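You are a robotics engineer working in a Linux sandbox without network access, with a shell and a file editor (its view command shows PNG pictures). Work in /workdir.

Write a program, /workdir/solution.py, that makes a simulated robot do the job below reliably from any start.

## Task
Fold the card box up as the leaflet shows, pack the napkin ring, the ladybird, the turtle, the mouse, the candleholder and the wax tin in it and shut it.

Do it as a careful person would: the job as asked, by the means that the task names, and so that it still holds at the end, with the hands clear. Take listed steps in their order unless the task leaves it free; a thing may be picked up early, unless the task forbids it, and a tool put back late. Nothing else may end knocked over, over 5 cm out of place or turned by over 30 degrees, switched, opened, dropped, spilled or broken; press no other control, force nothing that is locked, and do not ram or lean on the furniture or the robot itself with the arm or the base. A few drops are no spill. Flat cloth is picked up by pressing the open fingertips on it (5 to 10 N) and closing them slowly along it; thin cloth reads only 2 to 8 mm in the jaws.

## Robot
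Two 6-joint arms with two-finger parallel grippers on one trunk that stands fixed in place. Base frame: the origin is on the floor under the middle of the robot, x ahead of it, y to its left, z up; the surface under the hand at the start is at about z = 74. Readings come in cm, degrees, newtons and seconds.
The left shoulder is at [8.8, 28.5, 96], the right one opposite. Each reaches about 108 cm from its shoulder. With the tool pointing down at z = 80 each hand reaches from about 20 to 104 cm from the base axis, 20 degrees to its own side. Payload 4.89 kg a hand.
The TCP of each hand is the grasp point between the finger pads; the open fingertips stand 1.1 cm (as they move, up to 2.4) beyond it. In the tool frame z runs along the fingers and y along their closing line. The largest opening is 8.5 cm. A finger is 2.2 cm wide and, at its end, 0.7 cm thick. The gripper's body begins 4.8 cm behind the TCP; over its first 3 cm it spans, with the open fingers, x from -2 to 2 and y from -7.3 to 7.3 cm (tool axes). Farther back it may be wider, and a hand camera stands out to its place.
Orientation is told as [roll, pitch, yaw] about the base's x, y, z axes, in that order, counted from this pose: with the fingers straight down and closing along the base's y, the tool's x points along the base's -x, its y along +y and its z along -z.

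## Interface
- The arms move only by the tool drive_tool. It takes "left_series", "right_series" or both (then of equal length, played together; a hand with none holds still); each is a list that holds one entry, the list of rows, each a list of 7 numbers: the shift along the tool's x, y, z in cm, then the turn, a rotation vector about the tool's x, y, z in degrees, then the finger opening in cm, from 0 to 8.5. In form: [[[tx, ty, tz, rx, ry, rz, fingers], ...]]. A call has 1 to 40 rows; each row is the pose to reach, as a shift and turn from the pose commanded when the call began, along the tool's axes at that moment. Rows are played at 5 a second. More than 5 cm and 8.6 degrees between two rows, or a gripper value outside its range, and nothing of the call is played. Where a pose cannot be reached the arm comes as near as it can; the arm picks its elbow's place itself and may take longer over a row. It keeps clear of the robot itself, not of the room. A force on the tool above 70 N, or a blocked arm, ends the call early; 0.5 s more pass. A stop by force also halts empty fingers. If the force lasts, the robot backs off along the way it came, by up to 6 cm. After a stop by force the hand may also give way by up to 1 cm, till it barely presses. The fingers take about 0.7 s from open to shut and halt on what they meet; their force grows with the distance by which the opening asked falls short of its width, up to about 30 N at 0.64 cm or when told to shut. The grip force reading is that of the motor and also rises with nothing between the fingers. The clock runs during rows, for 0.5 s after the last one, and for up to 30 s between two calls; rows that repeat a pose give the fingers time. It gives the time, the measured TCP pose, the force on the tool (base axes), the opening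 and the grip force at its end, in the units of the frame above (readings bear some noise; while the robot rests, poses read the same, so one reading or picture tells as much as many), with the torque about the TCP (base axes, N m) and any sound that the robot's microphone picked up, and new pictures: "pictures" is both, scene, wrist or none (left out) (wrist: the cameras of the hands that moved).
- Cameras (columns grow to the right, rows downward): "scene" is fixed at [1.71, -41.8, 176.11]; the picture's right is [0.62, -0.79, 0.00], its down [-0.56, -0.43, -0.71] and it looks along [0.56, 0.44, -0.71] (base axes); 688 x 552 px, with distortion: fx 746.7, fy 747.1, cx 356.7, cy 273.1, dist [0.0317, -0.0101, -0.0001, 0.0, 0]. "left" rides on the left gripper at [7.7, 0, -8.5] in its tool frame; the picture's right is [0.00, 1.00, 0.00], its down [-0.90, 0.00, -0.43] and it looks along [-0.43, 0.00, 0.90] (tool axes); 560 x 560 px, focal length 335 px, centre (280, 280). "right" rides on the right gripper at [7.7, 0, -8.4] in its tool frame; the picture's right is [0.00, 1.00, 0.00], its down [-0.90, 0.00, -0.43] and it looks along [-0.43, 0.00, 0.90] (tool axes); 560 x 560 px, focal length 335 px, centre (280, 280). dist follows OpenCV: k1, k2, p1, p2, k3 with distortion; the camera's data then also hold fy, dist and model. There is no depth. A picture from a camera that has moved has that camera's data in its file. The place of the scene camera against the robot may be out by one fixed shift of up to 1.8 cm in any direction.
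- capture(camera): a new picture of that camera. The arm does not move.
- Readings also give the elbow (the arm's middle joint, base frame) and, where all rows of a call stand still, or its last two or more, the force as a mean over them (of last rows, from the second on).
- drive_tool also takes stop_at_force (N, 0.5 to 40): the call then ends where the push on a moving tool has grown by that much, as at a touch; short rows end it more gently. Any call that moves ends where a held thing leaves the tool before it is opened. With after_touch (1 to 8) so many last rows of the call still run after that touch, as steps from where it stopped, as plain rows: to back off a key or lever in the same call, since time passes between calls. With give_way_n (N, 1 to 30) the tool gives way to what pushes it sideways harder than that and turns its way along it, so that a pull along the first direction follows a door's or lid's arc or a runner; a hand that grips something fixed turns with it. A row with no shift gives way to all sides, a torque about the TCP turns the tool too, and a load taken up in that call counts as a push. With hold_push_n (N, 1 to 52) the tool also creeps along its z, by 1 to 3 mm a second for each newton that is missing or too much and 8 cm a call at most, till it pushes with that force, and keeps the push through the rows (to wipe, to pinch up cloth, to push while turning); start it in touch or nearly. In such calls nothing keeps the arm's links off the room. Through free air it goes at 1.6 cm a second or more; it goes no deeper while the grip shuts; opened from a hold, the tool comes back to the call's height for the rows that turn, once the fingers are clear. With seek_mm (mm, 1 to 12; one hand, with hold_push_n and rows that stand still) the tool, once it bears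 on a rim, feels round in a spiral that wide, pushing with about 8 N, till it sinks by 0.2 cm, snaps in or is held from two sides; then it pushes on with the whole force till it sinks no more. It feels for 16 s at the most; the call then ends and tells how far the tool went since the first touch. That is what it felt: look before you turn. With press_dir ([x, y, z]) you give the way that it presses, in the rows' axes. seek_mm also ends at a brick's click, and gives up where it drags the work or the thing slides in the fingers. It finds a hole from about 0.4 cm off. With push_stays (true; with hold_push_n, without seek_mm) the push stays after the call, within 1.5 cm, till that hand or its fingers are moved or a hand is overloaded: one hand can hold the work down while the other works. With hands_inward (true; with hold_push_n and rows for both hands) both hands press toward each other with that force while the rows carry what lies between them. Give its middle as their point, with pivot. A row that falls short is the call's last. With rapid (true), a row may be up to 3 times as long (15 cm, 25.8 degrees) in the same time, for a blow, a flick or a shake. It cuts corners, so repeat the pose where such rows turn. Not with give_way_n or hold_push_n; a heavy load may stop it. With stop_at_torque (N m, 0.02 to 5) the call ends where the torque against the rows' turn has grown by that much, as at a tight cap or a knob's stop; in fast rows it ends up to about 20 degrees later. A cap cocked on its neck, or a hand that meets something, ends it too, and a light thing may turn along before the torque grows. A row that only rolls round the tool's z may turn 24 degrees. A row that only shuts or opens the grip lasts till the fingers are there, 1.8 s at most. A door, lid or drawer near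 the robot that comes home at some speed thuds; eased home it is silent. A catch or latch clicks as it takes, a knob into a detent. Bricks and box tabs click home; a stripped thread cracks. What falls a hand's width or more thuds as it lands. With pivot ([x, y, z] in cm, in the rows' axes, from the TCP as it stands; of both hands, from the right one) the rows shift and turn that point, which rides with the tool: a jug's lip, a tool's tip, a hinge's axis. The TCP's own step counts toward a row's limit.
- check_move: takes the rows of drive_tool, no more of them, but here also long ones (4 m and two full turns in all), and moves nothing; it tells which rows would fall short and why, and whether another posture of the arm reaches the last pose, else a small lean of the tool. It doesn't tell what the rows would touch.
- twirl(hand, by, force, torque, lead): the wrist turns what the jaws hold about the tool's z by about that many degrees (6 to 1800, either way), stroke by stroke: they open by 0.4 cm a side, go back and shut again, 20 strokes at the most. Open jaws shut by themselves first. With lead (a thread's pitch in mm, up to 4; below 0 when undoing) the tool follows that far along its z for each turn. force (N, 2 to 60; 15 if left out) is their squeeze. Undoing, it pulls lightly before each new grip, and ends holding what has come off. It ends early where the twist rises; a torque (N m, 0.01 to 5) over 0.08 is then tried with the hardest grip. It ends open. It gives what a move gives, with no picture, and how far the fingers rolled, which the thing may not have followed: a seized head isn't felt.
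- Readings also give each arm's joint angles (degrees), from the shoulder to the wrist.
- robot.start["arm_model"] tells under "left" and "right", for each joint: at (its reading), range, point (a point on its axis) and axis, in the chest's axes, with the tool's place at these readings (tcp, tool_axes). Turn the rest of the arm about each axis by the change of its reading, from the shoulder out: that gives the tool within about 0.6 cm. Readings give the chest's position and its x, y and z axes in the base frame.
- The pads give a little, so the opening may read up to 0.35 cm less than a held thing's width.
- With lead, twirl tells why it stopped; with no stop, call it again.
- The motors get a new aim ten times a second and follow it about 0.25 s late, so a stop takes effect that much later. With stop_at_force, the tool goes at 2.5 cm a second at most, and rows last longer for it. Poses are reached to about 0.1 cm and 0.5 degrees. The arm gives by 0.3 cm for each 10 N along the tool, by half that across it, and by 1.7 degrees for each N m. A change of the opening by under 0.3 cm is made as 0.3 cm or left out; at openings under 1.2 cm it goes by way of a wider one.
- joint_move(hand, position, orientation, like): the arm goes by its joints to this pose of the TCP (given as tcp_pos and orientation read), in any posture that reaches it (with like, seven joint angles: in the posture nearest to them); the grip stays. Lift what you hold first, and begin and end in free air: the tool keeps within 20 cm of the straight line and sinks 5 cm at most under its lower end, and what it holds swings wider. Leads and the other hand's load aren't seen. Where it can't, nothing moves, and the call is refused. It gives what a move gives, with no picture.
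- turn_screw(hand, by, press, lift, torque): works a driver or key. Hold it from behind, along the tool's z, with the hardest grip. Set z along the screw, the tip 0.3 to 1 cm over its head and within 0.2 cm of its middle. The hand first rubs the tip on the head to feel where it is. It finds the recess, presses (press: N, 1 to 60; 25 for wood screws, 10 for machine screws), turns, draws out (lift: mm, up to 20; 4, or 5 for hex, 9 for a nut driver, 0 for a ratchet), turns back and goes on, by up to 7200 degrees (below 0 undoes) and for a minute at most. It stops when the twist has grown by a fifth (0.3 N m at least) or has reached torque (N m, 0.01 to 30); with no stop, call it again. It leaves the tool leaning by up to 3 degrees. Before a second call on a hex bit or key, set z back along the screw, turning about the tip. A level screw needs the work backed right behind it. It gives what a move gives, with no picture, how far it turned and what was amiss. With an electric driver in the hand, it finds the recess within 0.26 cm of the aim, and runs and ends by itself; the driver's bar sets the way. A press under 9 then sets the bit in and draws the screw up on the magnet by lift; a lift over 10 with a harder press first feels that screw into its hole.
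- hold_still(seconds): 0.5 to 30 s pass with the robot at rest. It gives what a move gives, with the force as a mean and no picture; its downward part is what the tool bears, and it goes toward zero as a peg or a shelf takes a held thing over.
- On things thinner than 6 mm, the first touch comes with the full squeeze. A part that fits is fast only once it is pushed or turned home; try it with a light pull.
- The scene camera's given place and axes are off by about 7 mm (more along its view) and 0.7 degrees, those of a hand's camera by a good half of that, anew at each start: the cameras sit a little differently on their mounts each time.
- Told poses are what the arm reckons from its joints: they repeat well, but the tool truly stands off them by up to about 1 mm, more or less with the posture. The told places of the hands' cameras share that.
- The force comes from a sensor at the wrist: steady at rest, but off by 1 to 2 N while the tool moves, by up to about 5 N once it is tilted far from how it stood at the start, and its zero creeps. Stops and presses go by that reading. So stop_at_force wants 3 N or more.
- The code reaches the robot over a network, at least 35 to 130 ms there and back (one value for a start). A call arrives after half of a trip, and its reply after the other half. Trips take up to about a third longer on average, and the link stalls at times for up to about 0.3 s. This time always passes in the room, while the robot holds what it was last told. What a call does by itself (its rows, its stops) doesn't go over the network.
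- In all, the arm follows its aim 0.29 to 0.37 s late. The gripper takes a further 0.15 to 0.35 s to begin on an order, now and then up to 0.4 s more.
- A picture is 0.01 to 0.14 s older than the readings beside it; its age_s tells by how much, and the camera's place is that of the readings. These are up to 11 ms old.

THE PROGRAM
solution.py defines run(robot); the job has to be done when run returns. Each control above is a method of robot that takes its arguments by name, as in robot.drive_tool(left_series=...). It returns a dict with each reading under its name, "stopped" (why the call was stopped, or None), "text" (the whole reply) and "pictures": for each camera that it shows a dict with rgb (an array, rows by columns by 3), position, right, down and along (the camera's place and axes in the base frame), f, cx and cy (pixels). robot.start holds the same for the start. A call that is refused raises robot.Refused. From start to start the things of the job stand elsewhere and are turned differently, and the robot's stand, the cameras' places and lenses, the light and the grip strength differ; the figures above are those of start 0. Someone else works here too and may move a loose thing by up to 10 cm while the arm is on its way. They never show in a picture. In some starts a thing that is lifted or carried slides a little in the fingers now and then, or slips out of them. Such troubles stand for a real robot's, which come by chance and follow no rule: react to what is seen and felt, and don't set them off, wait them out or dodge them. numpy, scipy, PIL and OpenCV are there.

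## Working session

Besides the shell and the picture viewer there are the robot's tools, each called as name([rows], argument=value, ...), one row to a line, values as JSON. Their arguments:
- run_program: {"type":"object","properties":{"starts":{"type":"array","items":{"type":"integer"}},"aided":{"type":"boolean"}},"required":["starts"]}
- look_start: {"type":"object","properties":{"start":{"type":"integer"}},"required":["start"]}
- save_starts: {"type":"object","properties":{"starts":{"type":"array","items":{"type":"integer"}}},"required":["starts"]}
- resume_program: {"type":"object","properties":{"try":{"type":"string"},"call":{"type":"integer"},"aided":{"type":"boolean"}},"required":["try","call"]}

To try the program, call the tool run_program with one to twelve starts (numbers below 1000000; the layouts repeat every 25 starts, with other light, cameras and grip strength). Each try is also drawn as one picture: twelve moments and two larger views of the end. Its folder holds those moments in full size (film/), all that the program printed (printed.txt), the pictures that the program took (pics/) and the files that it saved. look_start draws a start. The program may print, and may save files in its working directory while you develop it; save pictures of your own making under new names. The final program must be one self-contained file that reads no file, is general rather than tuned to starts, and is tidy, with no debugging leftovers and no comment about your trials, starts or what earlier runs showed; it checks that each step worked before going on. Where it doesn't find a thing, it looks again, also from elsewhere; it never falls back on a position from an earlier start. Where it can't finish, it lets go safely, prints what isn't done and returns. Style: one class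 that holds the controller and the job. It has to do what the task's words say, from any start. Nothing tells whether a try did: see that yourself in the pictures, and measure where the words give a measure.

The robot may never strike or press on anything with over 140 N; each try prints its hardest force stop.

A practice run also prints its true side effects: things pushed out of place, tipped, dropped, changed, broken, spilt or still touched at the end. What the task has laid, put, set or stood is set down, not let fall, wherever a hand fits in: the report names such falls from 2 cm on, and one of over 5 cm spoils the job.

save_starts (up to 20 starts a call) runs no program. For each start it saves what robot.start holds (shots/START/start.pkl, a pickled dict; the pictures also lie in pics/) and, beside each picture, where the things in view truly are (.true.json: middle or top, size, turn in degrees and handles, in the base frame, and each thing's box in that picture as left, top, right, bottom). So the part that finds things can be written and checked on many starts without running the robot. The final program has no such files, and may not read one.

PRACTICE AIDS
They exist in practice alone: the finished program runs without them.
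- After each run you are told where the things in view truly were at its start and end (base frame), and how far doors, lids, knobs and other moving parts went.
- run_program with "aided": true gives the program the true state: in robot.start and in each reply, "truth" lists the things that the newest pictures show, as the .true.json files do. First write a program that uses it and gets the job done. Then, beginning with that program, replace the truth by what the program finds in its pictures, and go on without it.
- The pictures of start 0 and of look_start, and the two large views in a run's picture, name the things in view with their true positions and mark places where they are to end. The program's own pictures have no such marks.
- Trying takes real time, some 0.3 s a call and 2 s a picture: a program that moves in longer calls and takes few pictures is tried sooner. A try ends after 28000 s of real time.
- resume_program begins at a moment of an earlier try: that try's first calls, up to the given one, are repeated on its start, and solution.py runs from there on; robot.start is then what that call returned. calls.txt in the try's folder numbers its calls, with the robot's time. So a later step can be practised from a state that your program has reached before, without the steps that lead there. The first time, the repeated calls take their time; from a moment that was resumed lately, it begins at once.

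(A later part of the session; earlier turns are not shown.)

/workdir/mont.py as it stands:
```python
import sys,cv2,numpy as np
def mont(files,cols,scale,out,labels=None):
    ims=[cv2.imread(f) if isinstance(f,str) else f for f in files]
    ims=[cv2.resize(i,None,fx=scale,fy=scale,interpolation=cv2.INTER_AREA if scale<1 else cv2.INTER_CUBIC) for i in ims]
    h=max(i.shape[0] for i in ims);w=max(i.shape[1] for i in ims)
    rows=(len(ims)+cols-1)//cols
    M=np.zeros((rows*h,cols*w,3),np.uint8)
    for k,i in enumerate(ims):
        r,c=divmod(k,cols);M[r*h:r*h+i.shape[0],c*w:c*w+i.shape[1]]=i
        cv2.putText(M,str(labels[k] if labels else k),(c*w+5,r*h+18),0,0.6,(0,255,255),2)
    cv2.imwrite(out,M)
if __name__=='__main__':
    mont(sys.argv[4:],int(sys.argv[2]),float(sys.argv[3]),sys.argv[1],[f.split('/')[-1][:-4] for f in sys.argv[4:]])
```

run_program(starts=[200,201,202,203,204,205,206,207,208,209,210,211], aided=false)

```text
start 200: the program ran to its end; ended at 1117 s after 502 calls; force stops 0; side effects: none; picture: runs/092_start200/film.png
truly, at the start (base frame, cm): card box middle [83.7, 30.4, 74.1], turned 18.0 degrees; napkin ring middle [65.7, 8.3, 75.0], turned 157.0 degrees; card box inside top [83.7, 30.6, 74.3], turned 18.0 degrees; ladybird middle [99.0, -4.1, 74.9], turned 5.0 degrees; turtle middle [71.8, -3.1, 74.9], turned 63.0 degrees; mouse middle [88.8, -19.3, 75.0], turned -171.0 degrees; candleholder middle [63.7, -16.0, 75.0], turned -150.0 degrees; wax tin middle [64.2, -3.3, 74.9], turned 175.0 degrees; tray middle [74.0, -24.5, 75.2], turned -90.0 degrees; card box left side middle [72.7, 26.8, 74.1], turned to 0.0 degrees (shut 90.0, open 0.0); card box left back ear middle [69.3, 37.3, 74.1], turned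 to 0.0 degrees (shut 90.0, open 0.0); card box left front ear middle [76.2, 16.1, 74.1], turned to -0.0 degrees (shut 90.0, open 0.0); card box left lid wing middle [66.8, 48.0, 74.1], turned to 0.0 degrees (shut 90.0, open 0.0); card box back wall middle [80.3, 40.9, 74.1], turned to -0.0 degrees (shut 90.0, open 0.0); leaflet middle [107.9, -44.5, 87.3], turned -90.0 degrees; card box front wall middle [87.1, 19.9, 74.1], turned to -0.0 degrees (shut 90.0, open 0.0)
truly, at the end (base frame, cm): tray middle [74.0, -24.5, 75.2], turned -90.0 degrees; card box back wall middle [69.1, 21.6, 76.6], turned to 87.4 degrees (shut 90.0, open 0.0)
truly, parts that move: card box left side turns from 90 (shut) to 0 (open) degrees: 0 at the start, -0.1 to 159.4 on the way, 89.9 at the end; card box left back ear turns from 90 (shut) to 0 (open) degrees: 0 at the start, -73.9 to 158.1 on the way, 89.4 at the end; card box left front ear turns from 90 (shut) to 0 (open) degrees: -0 at the start, -73.9 to 157.6 on the way, 89.6 at the end; card box left lid wing turns from 90 (shut) to 0 (open) degrees: 0 at the start, -0.1 to 160.6 on the way, 92.5 at the end; card box back wall turns from 90 (shut) to 0 (open) degrees: -0 at the start, -0.2 to 90.6 on the way, 87.4 at the end; card box front wall turns from 90 (shut) to 0 (open) degrees: -0 at the start, -0.1 to 90.5 on the way, 89.4 at the end; card box wall top turns from 90 (shut) to 0 (open) degrees: -0 at the start, -0.3 to 98.4 on the way, 88.1 at the end; card box inner wall turns from 90 (shut) to 0 (open) degrees: 0 at the start, 0 to 109.2 on the way, 91 at the end
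The box is packed and shut.

start 201: the program ran to its end; ended at 973 s after 442 calls; force stops 0; side effects: none; picture: runs/092_start201/film.png
truly, at the start (base frame, cm): card box middle [79.7, 4.7, 74.1], turned -25.0 degrees; napkin ring middle [79.5, -23.4, 75.0], turned 107.0 degrees; card box inside top [79.8, 4.9, 74.3], turned -25.0 degrees; ladybird middle [65.8, -19.0, 74.9], turned 178.0 degrees; turtle middle [88.8, -23.0, 74.9], turned 168.0 degrees; mouse middle [61.5, -25.9, 75.0], turned 140.0 degrees; candleholder middle [82.1, -33.8, 75.0], turned -10.0 degrees; wax tin middle [72.1, -34.3, 74.9], turned 76.0 degrees; card box left side middle [69.2, 9.6, 74.1], turned to 0.0 degrees (shut 90.0, open 0.0); card box left back ear middle [73.9, 19.6, 74.1], turned to 0.0 degrees (shut 90.0, open 0.0); card box left front ear middle [64.5, -0.6, 74.1], turned to -0.0 degrees (shut 90.0, open 0.0); card box left lid wing middle [79.4, 29.1, 74.1], turned to 0.0 degrees (shut 90.0, open 0.0); card box back wall middle [84.4, 14.8, 74.1], turned to -0.0 degrees (shut 90.0, open 0.0); card box front wall middle [75.1, -5.3, 74.1], turned to -0.0 degrees (shut 90.0, open 0.0); card box wall top middle [73.9, -7.8, 74.1], turned to -0.0 degrees (shut 90.0, open 0.0); card box inner wall middle [72.8, -10.2, 74.1], turned to 0.0 degrees (shut 90.0, open 0.0)
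truly, at the end (base frame, cm): tray middle [74.0, -44.5, 75.2], turned -90.0 degrees; card box wall top middle [69.1, 1.6, 79.0], turned to 85.4 degrees (shut 90.0, open 0.0); card box front wall middle [69.1, 1.3, 76.6], turned to 89.4 degrees (shut 90.0, open 0.0); card box back wall middle [69.0, 18.7, 76.6], turned to 87.4 degrees (shut 90.0, open 0.0); card box inner wall middle [69.1, 2.0, 76.6], turned to 93.7 degrees (shut 90.0, open 0.0)
truly, parts that move: card box left side turns from 90 (shut) to 0 (open) degrees: 0 at the start, 0 to 158.9 on the way, 89.8 at the end; card box left back ear turns from 90 (shut) to 0 (open) degrees: 0 at the start, -72.2 to 158.4 on the way, 89.4 at the end; card box left front ear turns from 90 (shut) to 0 (open) degrees: -0 at the start, -72.2 to 156.1 on the way, 89.6 at the end; card box left lid wing turns from 90 (shut) to 0 (open) degrees: 0 at the start, 0 to 159.9 on the way, 92.2 at the end; card box back wall turns from 90 (shut) to 0 (open) degrees: -0 at the start, -0.2 to 90.6 on the way, 87.4 at the end; card box front wall turns from 90 (shut) to 0 (open) degrees: -0 at the start, -0.1 to 90.5 on the way, 89.4 at the end; card box wall top turns from 90 (shut) to 0 (open) degrees: -0 at the start, -0.1 to 98.2 on the way, 85.4 at the end; card box inner wall turns from 90 (shut) to 0 (open) degrees: 0 at the start, 0 to 108.4 on the way, 93.7 at the end
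The box is packed and shut.

start 202: the program ran to its end; ended at 1105 s after 510 calls; force stops 0; side effects: none; picture: runs/092_start202/film.png
truly, at the start (base frame, cm): card box middle [80.5, 22.3, 74.1], turned 0.0 degrees; napkin ring middle [62.5, -16.6, 75.0], turned -166.0 degrees; card box inside top [80.5, 22.5, 74.3], turned 0.0 degrees; ladybird middle [86.3, -20.9, 74.9], turned 113.0 degrees; turtle middle [94.6, -19.6, 74.9], turned 41.0 degrees; mouse middle [88.0, -6.6, 75.0], turned -83.0 degrees; candleholder middle [98.0, -5.0, 75.0], turned -10.0 degrees; wax tin middle [78.8, -4.2, 74.9], turned 121.0 degrees; tray middle [74.0, -29.5, 75.2], turned -90.0 degrees; card box left side middle [69.0, 22.4, 74.1], turned to 0.0 degrees (shut 90.0, open 0.0); card box left back ear middle [69.1, 33.4, 74.1], turned to 0.0 degrees (shut 90.0, open 0.0); card box back wall middle [80.6, 33.4, 74.1], turned to -0.0 degrees (shut 90.0, open 0.0); card box left front ear middle [68.9, 11.2, 74.1], turned to -0.0 degrees (shut 90.0, open 0.0); card box left lid wing middle [70.1, 44.3, 74.1], turned to 0.0 degrees (shut 90.0, open 0.0); card box front wall middle [80.5, 11.2, 74.1], turned to -0.0 degrees (shut 90.0, open 0.0); card box wall top middle [80.4, 8.5, 74.1], turned to -0.0 degrees (shut 90.0, open 0.0)
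truly, at the end (base frame, cm): card box middle [69.0, 10.7, 74.1], turned 0.0 degrees; tray middle [74.0, -29.5, 75.2], turned -90.0 degrees; card box back wall middle [69.0, 19.5, 76.6], turned to 87.3 degrees (shut 90.0, open 0.0); card box wall top middle [69.0, 2.4, 79.0], turned to 81.1 degrees (shut 90.0, open 0.0)
truly, parts that move: card box left side turns from 90 (shut) to 0 (open) degrees: 0 at the start, -0.4 to 159.6 on the way, 89.9 at the end; card box left back ear turns from 90 (shut) to 0 (open) degrees: 0 at the start, -74.4 to 157.2 on the way, 89.4 at the end; card box back wall turns from 90 (shut) to 0 (open) degrees: -0 at the start, -0.2 to 90.6 on the way, 87.3 at the end; card box left front ear turns from 90 (shut) to 0 (open) degrees: -0 at the start, -74.4 to 155.1 on the way, 89.6 at the end; card box left lid wing turns from 90 (shut) to 0 (open) degrees: 0 at the start, 0 to 159.9 on the way, 92.2 at the end; card box front wall turns from 90 (shut) to 0 (open) degrees: -0 at the start, -0.1 to 90.5 on the way, 89.5 at the end; card box wall top turns from 90 (shut) to 0 (open) degrees: -0 at the start, -0.2 to 98.4 on the way, 81.1 at the end; card box right side turns from 90 (shut) to 0 (open) degrees: 0 at the start, 0 to 157.5 on the way, 90.2 at the end
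Trying to pack the ladybird: the ladybird is not properly in the fingers.
The box is packed and shut.

start 203: the program ran to its end; ended at 959 s after 420 calls; force stops 0; side effects: none; picture: runs/092_start203/film.png
truly, at the start (base frame, cm): card box middle [75.4, 12.0, 74.1], turned -6.0 degrees; napkin ring middle [67.6, -29.0, 75.0], turned 23.0 degrees; card box inside top [75.4, 12.2, 74.3], turned -6.0 degrees; ladybird middle [64.8, -10.8, 74.9], turned -47.0 degrees; turtle middle [84.8, -27.3, 74.9], turned -127.0 degrees; mouse middle [85.8, -11.8, 75.0], turned 107.0 degrees; candleholder middle [74.7, -22.2, 75.0], turned 144.0 degrees; wax tin middle [73.8, -13.3, 74.9], turned -23.0 degrees; tray middle [74.0, -39.5, 75.2], turned -90.0 degrees; card box left side middle [63.9, 13.1, 74.1], turned to 0.0 degrees (shut 90.0, open 0.0); card box left front ear middle [62.8, 1.9, 74.1], turned to -0.0 degrees (shut 90.0, open 0.0); card box left back ear middle [65.0, 24.1, 74.1], turned to 0.0 degrees (shut 90.0, open 0.0); card box front wall middle [74.3, 1.0, 74.1], turned to -0.0 degrees (shut 90.0, open 0.0); card box inner wall middle [73.8, -4.4, 74.1], turned to 0.0 degrees (shut 90.0, open 0.0); card box back wall middle [76.5, 23.0, 74.1], turned to -0.0 degrees (shut 90.0, open 0.0); card box wall top middle [74.1, -1.7, 74.1], turned to -0.0 degrees (shut 90.0, open 0.0)
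truly, at the end (base frame, cm): tray middle [74.0, -39.5, 75.2], turned -90.0 degrees; card box left back ear middle [62.9, 23.0, 76.6], turned to 89.4 degrees (shut 90.0, open 0.0); card box back wall middle [69.3, 23.5, 76.6], turned to 87.3 degrees (shut 90.0, open 0.0)
truly, parts that move: card box left side turns from 90 (shut) to 0 (open) degrees: 0 at the start, 0 to 159.1 on the way, 89.8 at the end; card box left front ear turns from 90 (shut) to 0 (open) degrees: -0 at the start, -72.7 to 156.1 on the way, 89.6 at the end; card box left back ear turns from 90 (shut) to 0 (open) degrees: 0 at the start, -72.6 to 161.2 on the way, 89.4 at the end; card box front wall turns from 90 (shut) to 0 (open) degrees: -0 at the start, -0.1 to 90.5 on the way, 89.4 at the end; card box inner wall turns from 90 (shut) to 0 (open) degrees: 0 at the start, 0 to 108.4 on the way, 96.9 at the end; card box back wall turns from 90 (shut) to 0 (open) degrees: -0 at the start, -0.2 to 90.6 on the way, 87.3 at the end; card box wall top turns from 90 (shut) to 0 (open) degrees: -0 at the start, -0.1 to 97.9 on the way, 82.2 at the end; card box right back ear turns from 90 (shut) to 0 (open) degrees: 0 at the start, -66.2 to 162.1 on the way, 89.4 at the end
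The box is packed and shut.

start 204: the program ran to its end; ended at 1093 s after 488 calls; force stops 0; side effects: none; picture: runs/092_start204/film.png
truly, at the start (base frame, cm): card box middle [78.3, 2.2, 74.1], turned 27.0 degrees; napkin ring middle [84.6, -28.7, 75.0], turned 150.0 degrees; card box inside top [78.2, 2.4, 74.3], turned 27.0 degrees; ladybird middle [63.5, -27.0, 74.9], turned -180.0 degrees; turtle middle [64.9, -19.4, 74.9], turned 33.0 degrees; mouse middle [98.0, -22.0, 75.0], turned -124.0 degrees; candleholder middle [72.7, -27.4, 75.0], turned 31.0 degrees; wax tin middle [85.6, -40.0, 74.9], turned 178.0 degrees; card box left lid wing middle [58.9, 16.9, 74.1], turned to 0.0 degrees (shut 90.0, open 0.0); card box left back ear middle [63.0, 6.7, 74.1], turned to 0.0 degrees (shut 90.0, open 0.0); card box lid middle [68.4, 21.5, 74.1], turned to 0.0 degrees (shut 90.0, open 0.0); card box back wall middle [73.2, 12.1, 74.1], turned to -0.0 degrees (shut 90.0, open 0.0); card box lid flap middle [63.8, 30.4, 74.1], turned to 0.0 degrees (shut 90.0, open 0.0); card box left side middle [68.0, -3.1, 74.1], turned to 0.0 degrees (shut 90.0, open 0.0); card box right lid wing middle [77.6, 26.6, 74.1], turned to 0.0 degrees (shut 90.0, open 0.0); tray middle [74.0, -44.5, 75.2], turned -90.0 degrees
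truly, at the end (base frame, cm): card box middle [69.1, 8.9, 74.1], turned 1.0 degrees; tray middle [74.0, -44.5, 75.2], turned -90.0 degrees; card box wall top middle [69.3, 0.6, 79.0], turned to 81.1 degrees (shut 90.0, open 0.0); card box front wall middle [69.3, 0.2, 76.6], turned to 89.5 degrees (shut 90.0, open 0.0); card box inner wall middle [69.3, 0.9, 76.7], turned to 98.0 degrees (shut 90.0, open 0.0); card box lid flap middle [69.3, 1.4, 77.0], turned to 87.0 degrees (shut 90.0, open 0.0)
truly, parts that move: card box left lid wing turns from 90 (shut) to 0 (open) degrees: 0 at the start, 0 to 157.9 on the way, 90.8 at the end; card box left back ear turns from 90 (shut) to 0 (open) degrees: 0 at the start, -72.7 to 164 on the way, 89.4 at the end; card box lid turns from 90 (shut) to 0 (open) degrees: 0 at the start, -0.5 to 92.6 on the way, 92.6 at the end; card box back wall turns from 90 (shut) to 0 (open) degrees: -0 at the start, -0.2 to 90.6 on the way, 87.3 at the end; card box lid flap turns from 90 (shut) to 0 (open) degrees: 0 at the start, -0.1 to 103.9 on the way, 87 at the end; card box left side turns from 90 (shut) to 0 (open) degrees: 0 at the start, 0 to 159.1 on the way, 90 at the end; card box right lid wing turns from 90 (shut) to 0 (open) degrees: 0 at the start, 0 to 156.6 on the way, 90 at the end; card box right back ear turns from 90 (shut) to 0 (open) degrees: 0 at the start, -68 to 164.2 on the way, 89.4 at the end
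Trying to pack the napkin ring: the napkin ring is not properly in the fingers.
The box is packed and shut.

start 205: the program ran to its end; ended at 1108 s after 505 calls; force stops 0; side effects: none; picture: runs/092_start205/film.png
truly, at the start (base frame, cm): card box middle [80.0, 23.5, 74.1], turned -12.0 degrees; napkin ring middle [93.0, -9.9, 75.0], turned 135.0 degrees; card box inside top [80.0, 23.7, 74.3], turned -12.0 degrees; ladybird middle [89.5, -1.9, 74.9], turned 158.0 degrees; turtle middle [96.9, 0.9, 74.9], turned -90.0 degrees; mouse middle [65.2, -7.9, 75.0], turned 25.0 degrees; candleholder middle [75.8, -8.8, 75.0], turned -146.0 degrees; wax tin middle [84.1, -13.9, 74.9], turned -166.0 degrees; card box left front ear middle [66.4, 14.9, 74.1], turned to -0.0 degrees (shut 90.0, open 0.0); card box left side middle [68.7, 25.9, 74.1], turned to 0.0 degrees (shut 90.0, open 0.0); card box left back ear middle [71.0, 36.7, 74.1], turned to 0.0 degrees (shut 90.0, open 0.0); tray middle [74.0, -24.5, 75.2], turned -90.0 degrees; card box front wall middle [77.7, 12.7, 74.1], turned to -0.0 degrees (shut 90.0, open 0.0); card box wall top middle [77.1, 10.0, 74.1], turned to -0.0 degrees (shut 90.0, open 0.0); card box inner wall middle [76.6, 7.4, 74.1], turned to 0.0 degrees (shut 90.0, open 0.0)
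truly, at the end (base frame, cm): tray middle [74.0, -24.5, 75.2], turned -90.0 degrees; card box wall top middle [69.0, 1.4, 79.0], turned to 88.3 degrees (shut 90.0, open 0.0); card box front wall middle [69.0, 1.0, 76.6], turned to 89.4 degrees (shut 90.0, open 0.0); card box back wall middle [69.0, 18.5, 76.6], turned to 87.4 degrees (shut 90.0, open 0.0); card box inner wall middle [69.0, 1.7, 76.6], turned to 90.8 degrees (shut 90.0, open 0.0); card box lid flap middle [69.0, 2.2, 76.9], turned to 86.8 degrees (shut 90.0, open 0.0)
truly, parts that move: card box left front ear turns from 90 (shut) to 0 (open) degrees: -0 at the start, -71.3 to 159 on the way, 89.6 at the end; card box left side turns from 90 (shut) to 0 (open) degrees: 0 at the start, -0.1 to 158.6 on the way, 89.8 at the end; card box left back ear turns from 90 (shut) to 0 (open) degrees: 0 at the start, -71.3 to 161.3 on the way, 89.4 at the end; card box front wall turns from 90 (shut) to 0 (open) degrees: -0 at the start, -0.1 to 90.5 on the way, 89.4 at the end; card box wall top turns from 90 (shut) to 0 (open) degrees: -0 at the start, -0.1 to 97.8 on the way, 88.3 at the end; card box inner wall turns from 90 (shut) to 0 (open) degrees: 0 at the start, 0 to 109.8 on the way, 90.8 at the end; card box back wall turns from 90 (shut) to 0 (open) degrees: -0 at the start, -0.2 to 90.6 on the way, 87.4 at the end; card box right side turns from 90 (shut) to 0 (open) degrees: 0 at the start, 0 to 158.1 on the way, 89.8 at the end
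The box is packed and shut.

start 206: the program ran to its end; ended at 1048 s after 463 calls; force stops 0; side effects: none; picture: runs/092_start206/film.png
truly, at the start (base frame, cm): card box middle [76.0, 8.2, 74.1], turned -33.0 degrees; napkin ring middle [86.4, -30.4, 75.0], turned 167.0 degrees; card box inside top [76.1, 8.4, 74.3], turned -33.0 degrees; ladybird middle [73.4, -29.0, 74.9], turned -148.0 degrees; turtle middle [79.3, -16.9, 74.9], turned -32.0 degrees; mouse middle [66.8, -19.3, 75.0], turned -38.0 degrees; candleholder middle [87.4, -19.8, 75.0], turned -2.0 degrees; wax tin middle [97.0, -23.5, 74.9], turned 81.0 degrees; tray middle [74.0, -44.5, 75.2], turned -90.0 degrees; card box left side middle [66.4, 14.6, 74.1], turned to 0.0 degrees (shut 90.0, open 0.0); card box left front ear middle [60.2, 5.2, 74.1], turned to -0.0 degrees (shut 90.0, open 0.0); card box left back ear middle [72.5, 23.8, 74.1], turned to 0.0 degrees (shut 90.0, open 0.0); card box front wall middle [69.9, -1.0, 74.1], turned to -0.0 degrees (shut 90.0, open 0.0); card box wall top middle [68.4, -3.3, 74.1], turned to -0.0 degrees (shut 90.0, open 0.0); card box inner wall middle [66.9, -5.5, 74.1], turned to 0.0 degrees (shut 90.0, open 0.0); card box back wall middle [82.1, 17.5, 74.1], turned to -0.0 degrees (shut 90.0, open 0.0)
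truly, at the end (base frame, cm): tray middle [74.0, -44.5, 75.2], turned -90.0 degrees; card box wall top middle [68.7, 1.6, 79.0], turned to 84.4 degrees (shut 90.0, open 0.0); card box front wall middle [68.7, 1.2, 76.6], turned to 89.4 degrees (shut 90.0, open 0.0); card box back wall middle [69.2, 18.7, 76.6], turned to 87.3 degrees (shut 90.0, open 0.0); card box inner wall middle [68.7, 1.9, 76.7], turned to 94.7 degrees (shut 90.0, open 0.0)
truly, parts that move: card box left side turns from 90 (shut) to 0 (open) degrees: 0 at the start, -0.2 to 158.9 on the way, 90.4 at the end; card box left front ear turns from 90 (shut) to 0 (open) degrees: -0 at the start, -72 to 156.2 on the way, 89.6 at the end; card box left back ear turns from 90 (shut) to 0 (open) degrees: 0 at the start, -72 to 162 on the way, 89.4 at the end; card box front wall turns from 90 (shut) to 0 (open) degrees: -0 at the start, -0.1 to 90.7 on the way, 89.4 at the end; card box wall top turns from 90 (shut) to 0 (open) degrees: -0 at the start, -0.1 to 98.5 on the way, 84.4 at the end; card box inner wall turns from 90 (shut) to 0 (open) degrees: 0 at the start, 0 to 109.2 on the way, 94.7 at the end; card box back wall turns from 90 (shut) to 0 (open) degrees: -0 at the start, -0.2 to 90.6 on the way, 87.3 at the end; card box left lid wing turns from 90 (shut) to 0 (open) degrees: 0 at the start, 0 to 158.2 on the way, 91.3 at the end
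The box is packed and shut.

start 207: the program ran to its end; ended at 1076 s after 471 calls; force stops 0; side effects: none; picture: runs/092_start207/film.png
truly, at the start (base frame, cm): card box middle [80.9, 9.4, 74.1], turned -1.0 degrees; napkin ring middle [73.3, -15.4, 75.0], turned 8.0 degrees; card box inside top [80.9, 9.6, 74.3], turned -1.0 degrees; ladybird middle [64.4, -9.2, 74.9], turned 125.0 degrees; turtle middle [96.8, -20.7, 74.9], turned -125.0 degrees; mouse middle [96.3, -9.7, 75.0], turned 128.0 degrees; candleholder middle [85.3, -22.3, 75.0], turned -90.0 degrees; wax tin middle [68.7, -28.6, 74.9], turned 85.0 degrees; card box left side middle [69.3, 9.6, 74.1], turned to 0.0 degrees (shut 90.0, open 0.0); card box left back ear middle [69.5, 20.6, 74.1], turned to 0.0 degrees (shut 90.0, open 0.0); card box left front ear middle [69.1, -1.6, 74.1], turned to -0.0 degrees (shut 90.0, open 0.0); tray middle [74.0, -39.5, 75.2], turned -90.0 degrees; card box back wall middle [81.0, 20.5, 74.1], turned to -0.0 degrees (shut 90.0, open 0.0); card box left lid wing middle [70.6, 31.5, 74.1], turned to 0.0 degrees (shut 90.0, open 0.0); card box front wall middle [80.7, -1.6, 74.1], turned to -0.0 degrees (shut 90.0, open 0.0); card box wall top middle [80.7, -4.4, 74.1], turned to -0.0 degrees (shut 90.0, open 0.0)
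truly, at the end (base frame, cm): tray middle [74.0, -39.5, 75.2], turned -90.0 degrees; card box left back ear middle [62.7, 23.8, 76.6], turned to 89.4 degrees (shut 90.0, open 0.0); card box back wall middle [69.2, 24.3, 76.6], turned to 87.4 degrees (shut 90.0, open 0.0)
truly, parts that move: card box left side turns from 90 (shut) to 0 (open) degrees: 0 at the start, -0.1 to 159.4 on the way, 89.9 at the end; card box left back ear turns from 90 (shut) to 0 (open) degrees: 0 at the start, -73.7 to 161.1 on the way, 89.4 at the end; card box left front ear turns from 90 (shut) to 0 (open) degrees: -0 at the start, -73.7 to 156.9 on the way, 89.6 at the end; card box back wall turns from 90 (shut) to 0 (open) degrees: -0 at the start, -0.2 to 90.6 on the way, 87.4 at the end; card box left lid wing turns from 90 (shut) to 0 (open) degrees: 0 at the start, -0.1 to 159.2 on the way, 91.9 at the end; card box front wall turns from 90 (shut) to 0 (open) degrees: -0 at the start, -0.1 to 90.5 on the way, 89.4 at the end; card box wall top turns from 90 (shut) to 0 (open) degrees: -0 at the start, -0.3 to 98.5 on the way, 85.7 at the end; card box lid turns from 90 (shut) to 0 (open) degrees: 0 at the start, -0.6 to 92.7 on the way, 92.7 at the end
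The box is packed and shut.

start 208: the program ran to its end; ended at 977 s after 426 calls; force stops 0; side effects: none; picture: runs/092_start208/film.png
truly, at the start (base frame, cm): card box middle [76.4, 15.9, 74.1], turned 13.0 degrees; napkin ring middle [65.4, -31.5, 75.0], turned 14.0 degrees; card box inside top [76.3, 16.1, 74.3], turned 13.0 degrees; ladybird middle [78.7, -12.2, 74.9], turned -34.0 degrees; turtle middle [83.0, -20.5, 74.9], turned -39.0 degrees; mouse middle [89.1, -10.4, 75.0], turned -139.0 degrees; candleholder middle [65.9, -18.9, 75.0], turned 68.0 degrees; wax tin middle [92.6, -23.2, 74.9], turned -120.0 degrees; card box left side middle [65.1, 13.4, 74.1], turned to 0.0 degrees (shut 90.0, open 0.0); tray middle [74.0, -39.5, 75.2], turned -90.0 degrees; card box left back ear middle [62.7, 24.1, 74.1], turned to 0.0 degrees (shut 90.0, open 0.0); card box left front ear middle [67.6, 2.4, 74.1], turned to -0.0 degrees (shut 90.0, open 0.0); card box left lid wing middle [61.2, 35.0, 74.1], turned to 0.0 degrees (shut 90.0, open 0.0); card box back wall middle [73.9, 26.7, 74.1], turned to -0.0 degrees (shut 90.0, open 0.0); card box front wall middle [78.8, 5.1, 74.1], turned to -0.0 degrees (shut 90.0, open 0.0); card box wall top middle [79.4, 2.5, 74.1], turned to -0.0 degrees (shut 90.0, open 0.0)
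truly, at the end (base frame, cm): tray middle [74.0, -39.5, 75.2], turned -90.0 degrees; card box back wall middle [70.2, 20.8, 76.6], turned to 87.4 degrees (shut 90.0, open 0.0)
truly, parts that move: card box left side turns from 90 (shut) to 0 (open) degrees: 0 at the start, 0 to 157.9 on the way, 90.3 at the end; card box left back ear turns from 90 (shut) to 0 (open) degrees: 0 at the start, -69 to 162.5 on the way, 89.4 at the end; card box left front ear turns from 90 (shut) to 0 (open) degrees: -0 at the start, -69 to 157.1 on the way, 89.6 at the end; card box left lid wing turns from 90 (shut) to 0 (open) degrees: 0 at the start, 0 to 158 on the way, 91.3 at the end; card box back wall turns from 90 (shut) to 0 (open) degrees: -0 at the start, -0.2 to 90.6 on the way, 87.4 at the end; card box front wall turns from 90 (shut) to 0 (open) degrees: -0 at the start, -0.1 to 90.6 on the way, 89.4 at the end; card box wall top turns from 90 (shut) to 0 (open) degrees: -0 at the start, -0.3 to 97.9 on the way, 85.9 at the end; card box right back ear turns from 90 (shut) to 0 (open) degrees: 0 at the start, -68.3 to 161.7 on the way, 89.4 at the end
The box is packed and shut.

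start 209: the program ran to its end; ended at 1099 s after 501 calls; force stops 0; side effects: none; picture: runs/092_start209/film.png
truly, at the start (base frame, cm): card box middle [81.4, 22.5, 74.1], turned 49.0 degrees; napkin ring middle [64.3, 0.4, 75.0], turned 57.0 degrees; card box inside top [81.3, 22.7, 74.3], turned 49.0 degrees; ladybird middle [68.8, -18.0, 74.9], turned -57.0 degrees; turtle middle [85.3, -19.6, 74.9], turned -150.0 degrees; mouse middle [89.0, -10.5, 75.0], turned 83.0 degrees; candleholder middle [95.8, -4.1, 75.0], turned -172.0 degrees; wax tin middle [86.6, -28.7, 74.9], turned -74.0 degrees; card box left lid wing middle [58.0, 29.1, 74.1], turned to 0.0 degrees (shut 90.0, open 0.0); card box lid middle [65.2, 36.9, 74.1], turned to -0.0 degrees (shut 90.0, open 0.0); card box back wall middle [73.1, 29.9, 74.1], turned to -0.0 degrees (shut 90.0, open 0.0); card box left back ear middle [65.5, 21.2, 74.1], turned to 0.0 degrees (shut 90.0, open 0.0); tray middle [74.0, -34.5, 75.2], turned -90.0 degrees; card box lid flap middle [57.6, 43.5, 74.1], turned to 0.0 degrees (shut 90.0, open 0.0); card box right lid wing middle [71.9, 45.0, 74.1], turned to 0.0 degrees (shut 90.0, open 0.0); card box right back ear middle [80.8, 38.5, 74.1], turned to 0.0 degrees (shut 90.0, open 0.0)
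truly, at the end (base frame, cm): tray middle [74.0, -34.5, 75.2], turned -90.0 degrees; card box back wall middle [69.1, 24.4, 76.6], turned to 87.3 degrees (shut 90.0, open 0.0)
truly, parts that move: card box left lid wing turns from 90 (shut) to 0 (open) degrees: 0 at the start, 0 to 158.7 on the way, 91.6 at the end; card box lid turns from 90 (shut) to 0 (open) degrees: -0 at the start, -0.2 to 92.6 on the way, 92.6 at the end; card box back wall turns from 90 (shut) to 0 (open) degrees: -0 at the start, -0.2 to 90.6 on the way, 87.3 at the end; card box left back ear turns from 90 (shut) to 0 (open) degrees: 0 at the start, -71.3 to 162.1 on the way, 89.4 at the end; card box lid flap turns from 90 (shut) to 0 (open) degrees: 0 at the start, 0 to 103.2 on the way, 87 at the end; card box right lid wing turns from 90 (shut) to 0 (open) degrees: 0 at the start, 0 to 157.5 on the way, 90.9 at the end; card box right back ear turns from 90 (shut) to 0 (open) degrees: 0 at the start, -68.9 to 164.8 on the way, 89.4 at the end; card box left side turns from 90 (shut) to 0 (open) degrees: 0 at the start, 0 to 158.6 on the way, 89.9 at the end
The box is packed and shut.

start 210: the program ran to its end; ended at 1033 s after 456 calls; force stops 0; side effects: none; picture: runs/092_start210/film.png
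truly, at the start (base frame, cm): card box middle [81.3, 6.1, 74.1], turned 14.0 degrees; napkin ring middle [64.3, -28.9, 75.0], turned 46.0 degrees; card box inside top [81.3, 6.3, 74.3], turned 14.0 degrees; ladybird middle [84.4, -34.8, 74.9], turned 175.0 degrees; turtle middle [94.4, -24.5, 74.9], turned 103.0 degrees; mouse middle [79.6, -22.3, 75.0], turned 117.0 degrees; candleholder middle [67.6, -19.7, 75.0], turned -63.0 degrees; wax tin middle [76.3, -33.6, 74.9], turned 38.0 degrees; card box left back ear middle [67.4, 14.0, 74.1], turned to 0.0 degrees (shut 90.0, open 0.0); card box left lid wing middle [65.8, 24.9, 74.1], turned to 0.0 degrees (shut 90.0, open 0.0); tray middle [74.0, -44.5, 75.2], turned -90.0 degrees; card box left side middle [70.1, 3.3, 74.1], turned to 0.0 degrees (shut 90.0, open 0.0); card box back wall middle [78.6, 16.8, 74.1], turned to -0.0 degrees (shut 90.0, open 0.0); card box lid middle [76.1, 27.1, 74.1], turned to 0.0 degrees (shut 90.0, open 0.0); card box lid flap middle [73.7, 36.9, 74.1], turned to 0.0 degrees (shut 90.0, open 0.0); card box left front ear middle [72.8, -7.6, 74.1], turned to -0.0 degrees (shut 90.0, open 0.0)
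truly, at the end (base frame, cm): tray middle [74.0, -44.5, 75.2], turned -90.0 degrees; card box wall top middle [69.3, 1.4, 79.0], turned to 83.9 degrees (shut 90.0, open 0.0); card box front wall middle [69.3, 1.0, 76.6], turned to 89.4 degrees (shut 90.0, open 0.0); card box back wall middle [68.9, 18.5, 76.6], turned to 87.3 degrees (shut 90.0, open 0.0); card box inner wall middle [69.3, 1.8, 76.7], turned to 95.2 degrees (shut 90.0, open 0.0)
truly, parts that move: card box left back ear turns from 90 (shut) to 0 (open) degrees: 0 at the start, -72.8 to 160.8 on the way, 89.4 at the end; card box left lid wing turns from 90 (shut) to 0 (open) degrees: 0 at the start, 0 to 159.9 on the way, 92.4 at the end; card box left side turns from 90 (shut) to 0 (open) degrees: 0 at the start, -0.1 to 159.1 on the way, 89.9 at the end; card box back wall turns from 90 (shut) to 0 (open) degrees: -0 at the start, -0.2 to 90.6 on the way, 87.3 at the end; card box lid turns from 90 (shut) to 0 (open) degrees: 0 at the start, -0.5 to 92.6 on the way, 92.6 at the end; card box lid flap turns from 90 (shut) to 0 (open) degrees: 0 at the start, -0.1 to 102.7 on the way, 87 at the end; card box left front ear turns from 90 (shut) to 0 (open) degrees: -0 at the start, -72.8 to 156.6 on the way, 89.6 at the end; card box right lid wing turns from 90 (shut) to 0 (open) degrees: 0 at the start, 0 to 158.8 on the way, 91.8 at the end
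The box is packed and shut.

start 211: the program ran to its end; ended at 1098 s after 467 calls; force stops 0; side effects: none; picture: runs/092_start211/film.png
truly, at the start (base frame, cm): card box middle [79.3, 1.1, 74.1], turned -15.0 degrees; napkin ring middle [90.7, -37.4, 75.0], turned -153.0 degrees; card box inside top [79.3, 1.2, 74.3], turned -15.0 degrees; ladybird middle [102.0, -22.2, 74.9], turned -14.0 degrees; turtle middle [99.5, -31.0, 74.9], turned 175.0 degrees; mouse middle [77.9, -33.5, 75.0], turned -76.0 degrees; candleholder middle [93.0, -21.1, 75.0], turned -26.0 degrees; wax tin middle [84.0, -23.2, 74.9], turned -82.0 degrees; card box left back ear middle [71.0, 14.7, 74.1], turned to 0.0 degrees (shut 90.0, open 0.0); card box left side middle [68.1, 4.1, 74.1], turned to 0.0 degrees (shut 90.0, open 0.0); card box left lid wing middle [74.8, 25.0, 74.1], turned to 0.0 degrees (shut 90.0, open 0.0); card box back wall middle [82.2, 11.7, 74.1], turned to -0.0 degrees (shut 90.0, open 0.0); card box lid middle [84.9, 21.9, 74.1], turned to 0.0 degrees (shut 90.0, open 0.0); card box left front ear middle [65.2, -6.8, 74.1], turned to -0.0 degrees (shut 90.0, open 0.0); card box lid flap middle [87.6, 31.7, 74.1], turned to 0.0 degrees (shut 90.0, open 0.0); card box front wall middle [76.4, -9.6, 74.1], turned to -0.0 degrees (shut 90.0, open 0.0)
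truly, at the end (base frame, cm): card box inside top [74.2, 9.9, 74.3], turned 0.0 degrees; tray middle [79.0, -44.5, 75.2], turned -90.0 degrees; card box wall top middle [74.2, 1.4, 79.0], turned to 82.1 degrees (shut 90.0, open 0.0)
truly, parts that move: card box left back ear turns from 90 (shut) to 0 (open) degrees: 0 at the start, -70.7 to 165.1 on the way, 89.4 at the end; card box left side turns from 90 (shut) to 0 (open) degrees: 0 at the start, 0 to 158.4 on the way, 90.3 at the end; card box left lid wing turns from 90 (shut) to 0 (open) degrees: 0 at the start, 0 to 158.7 on the way, 91.8 at the end; card box back wall turns from 90 (shut) to 0 (open) degrees: -0 at the start, -0.2 to 90.7 on the way, 87.3 at the end; card box lid turns from 90 (shut) to 0 (open) degrees: 0 at the start, -0.2 to 92.6 on the way, 92.6 at the end; card box left front ear turns from 90 (shut) to 0 (open) degrees: -0 at the start, -70.7 to 155.7 on the way, 89.6 at the end; card box lid flap turns from 90 (shut) to 0 (open) degrees: 0 at the start, -0.1 to 103.9 on the way, 87 at the end; card box front wall turns from 90 (shut) to 0 (open) degrees: -0 at the start, -0.1 to 90.6 on the way, 89.4 at the end
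The box is packed and shut.
```

```bash
cd /workdir && cat chk.py && python3 chk.py 092
```

```text
import sys,glob,cv2
from mont import mont
ds=sorted(glob.glob('runs/%s_*'%sys.argv[1])); A=[];B=[];lab=[]
for d in ds:
    p=sorted(glob.glob(d+'/pics/*.png'),key=lambda f:int(f.split('/')[-1].split('_')[0]))
    A.append(cv2.imread(p[-4])[40:400,100:460]); B.append(cv2.imread(p[-2])[:420,70:490]); lab.append(d.split('start')[1])
mont(A,4,1.0,'v/contents.png',lab); mont(B,4,0.86,'v/shut.png',lab)
```

View /workdir/v/contents.png

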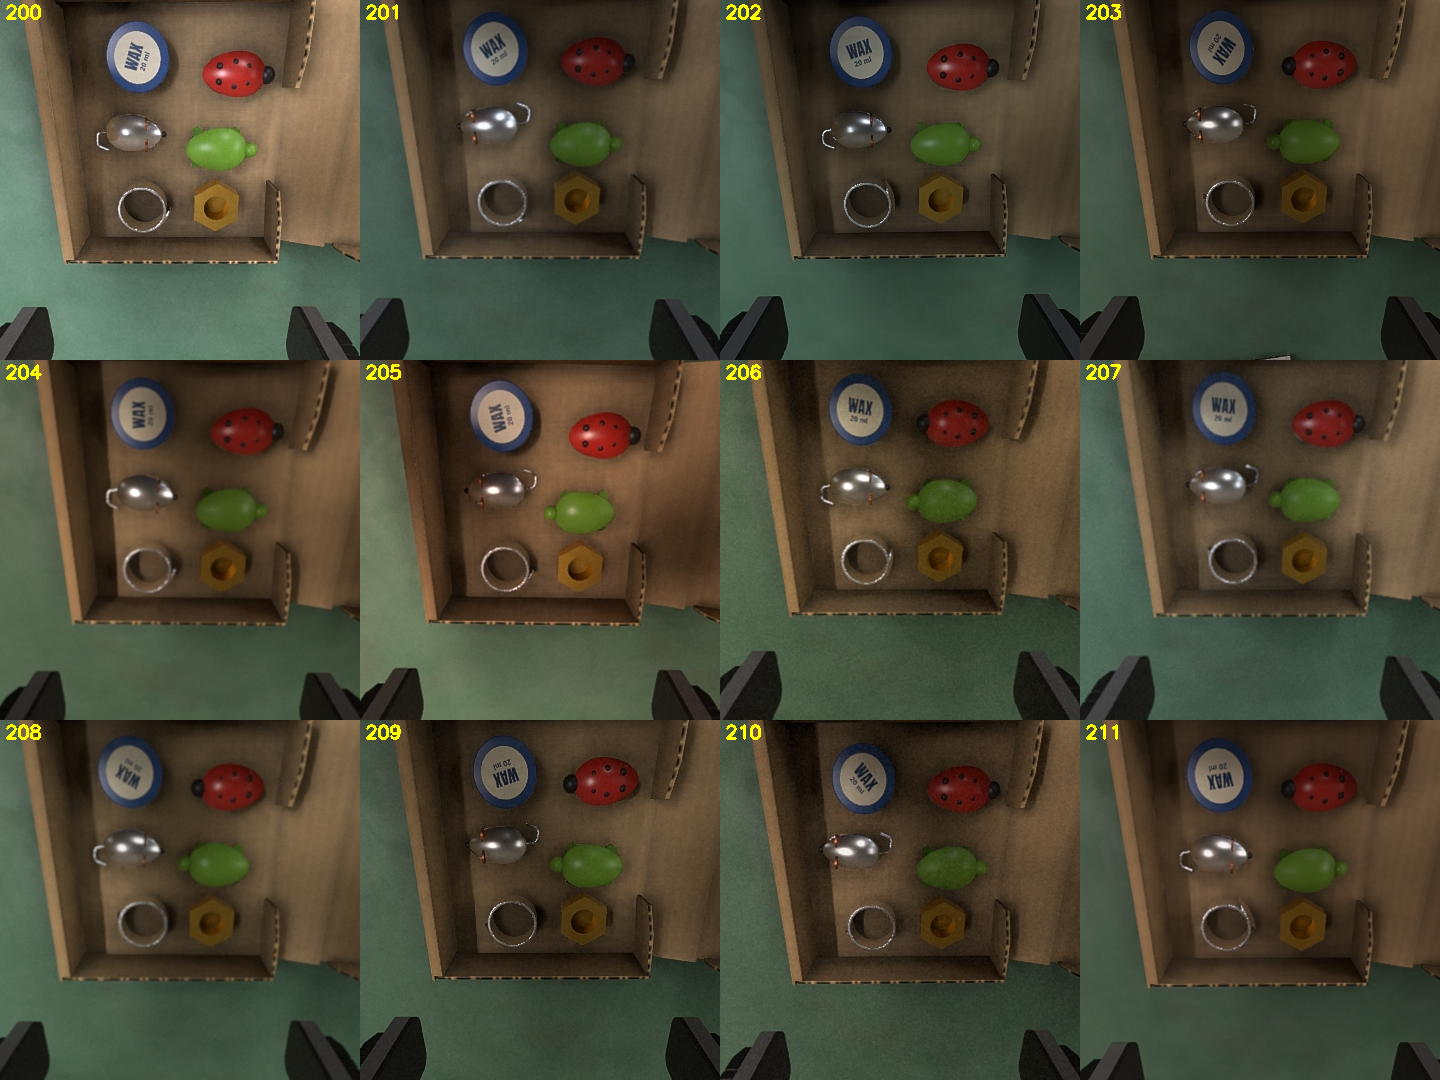

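View /workdir/v/shut.png

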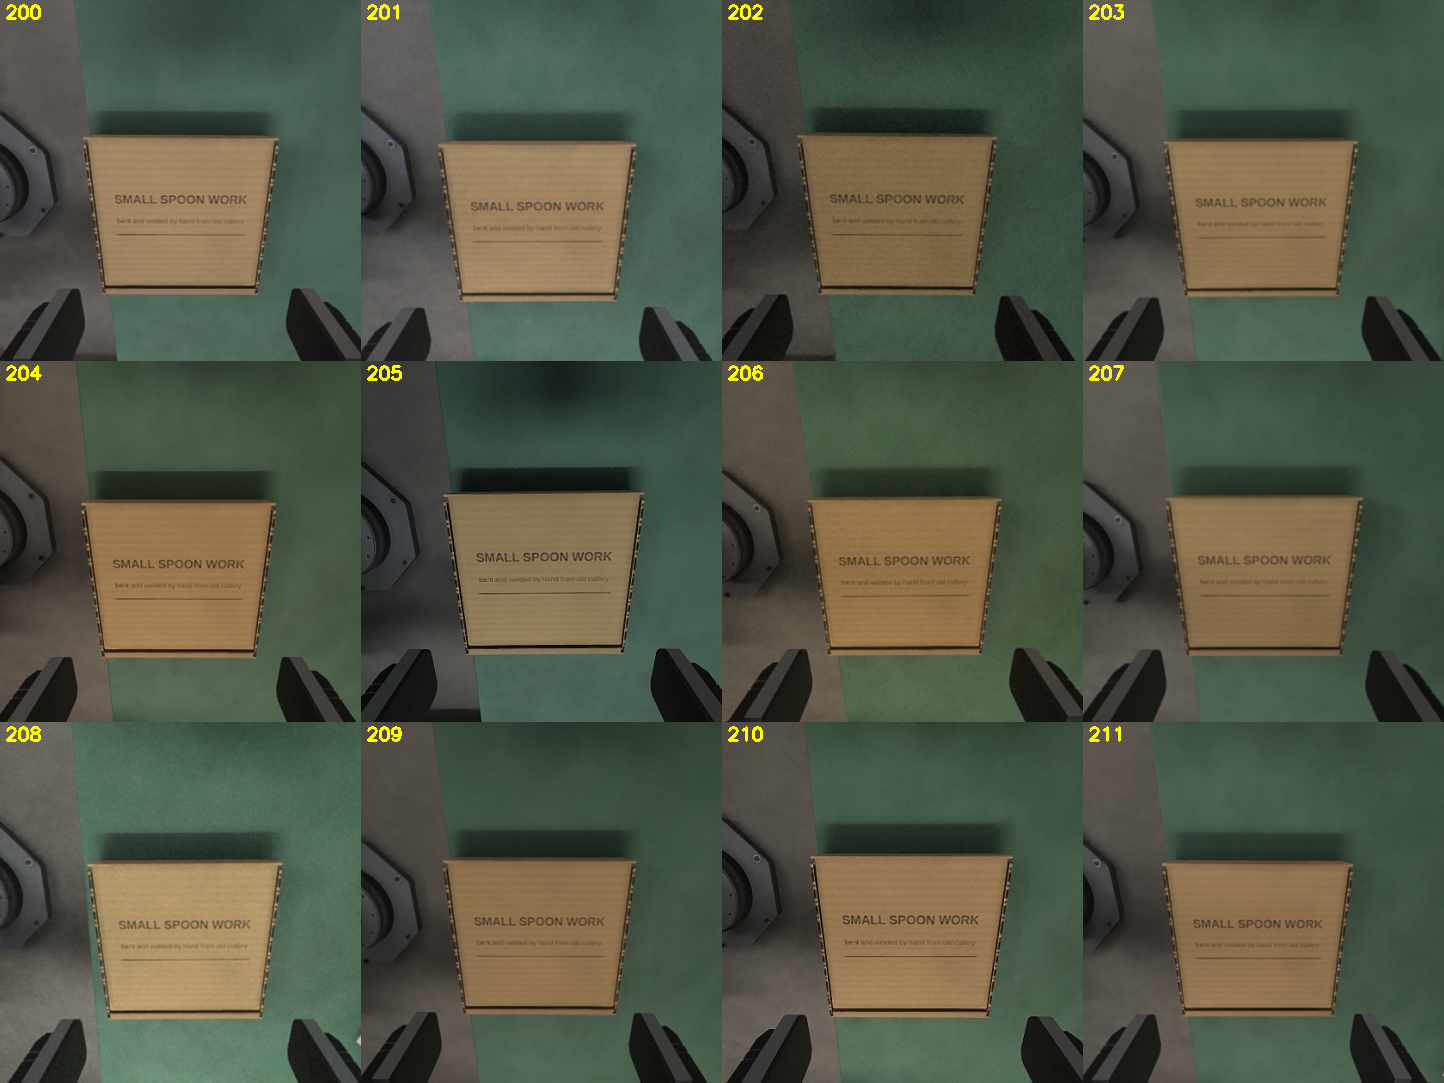

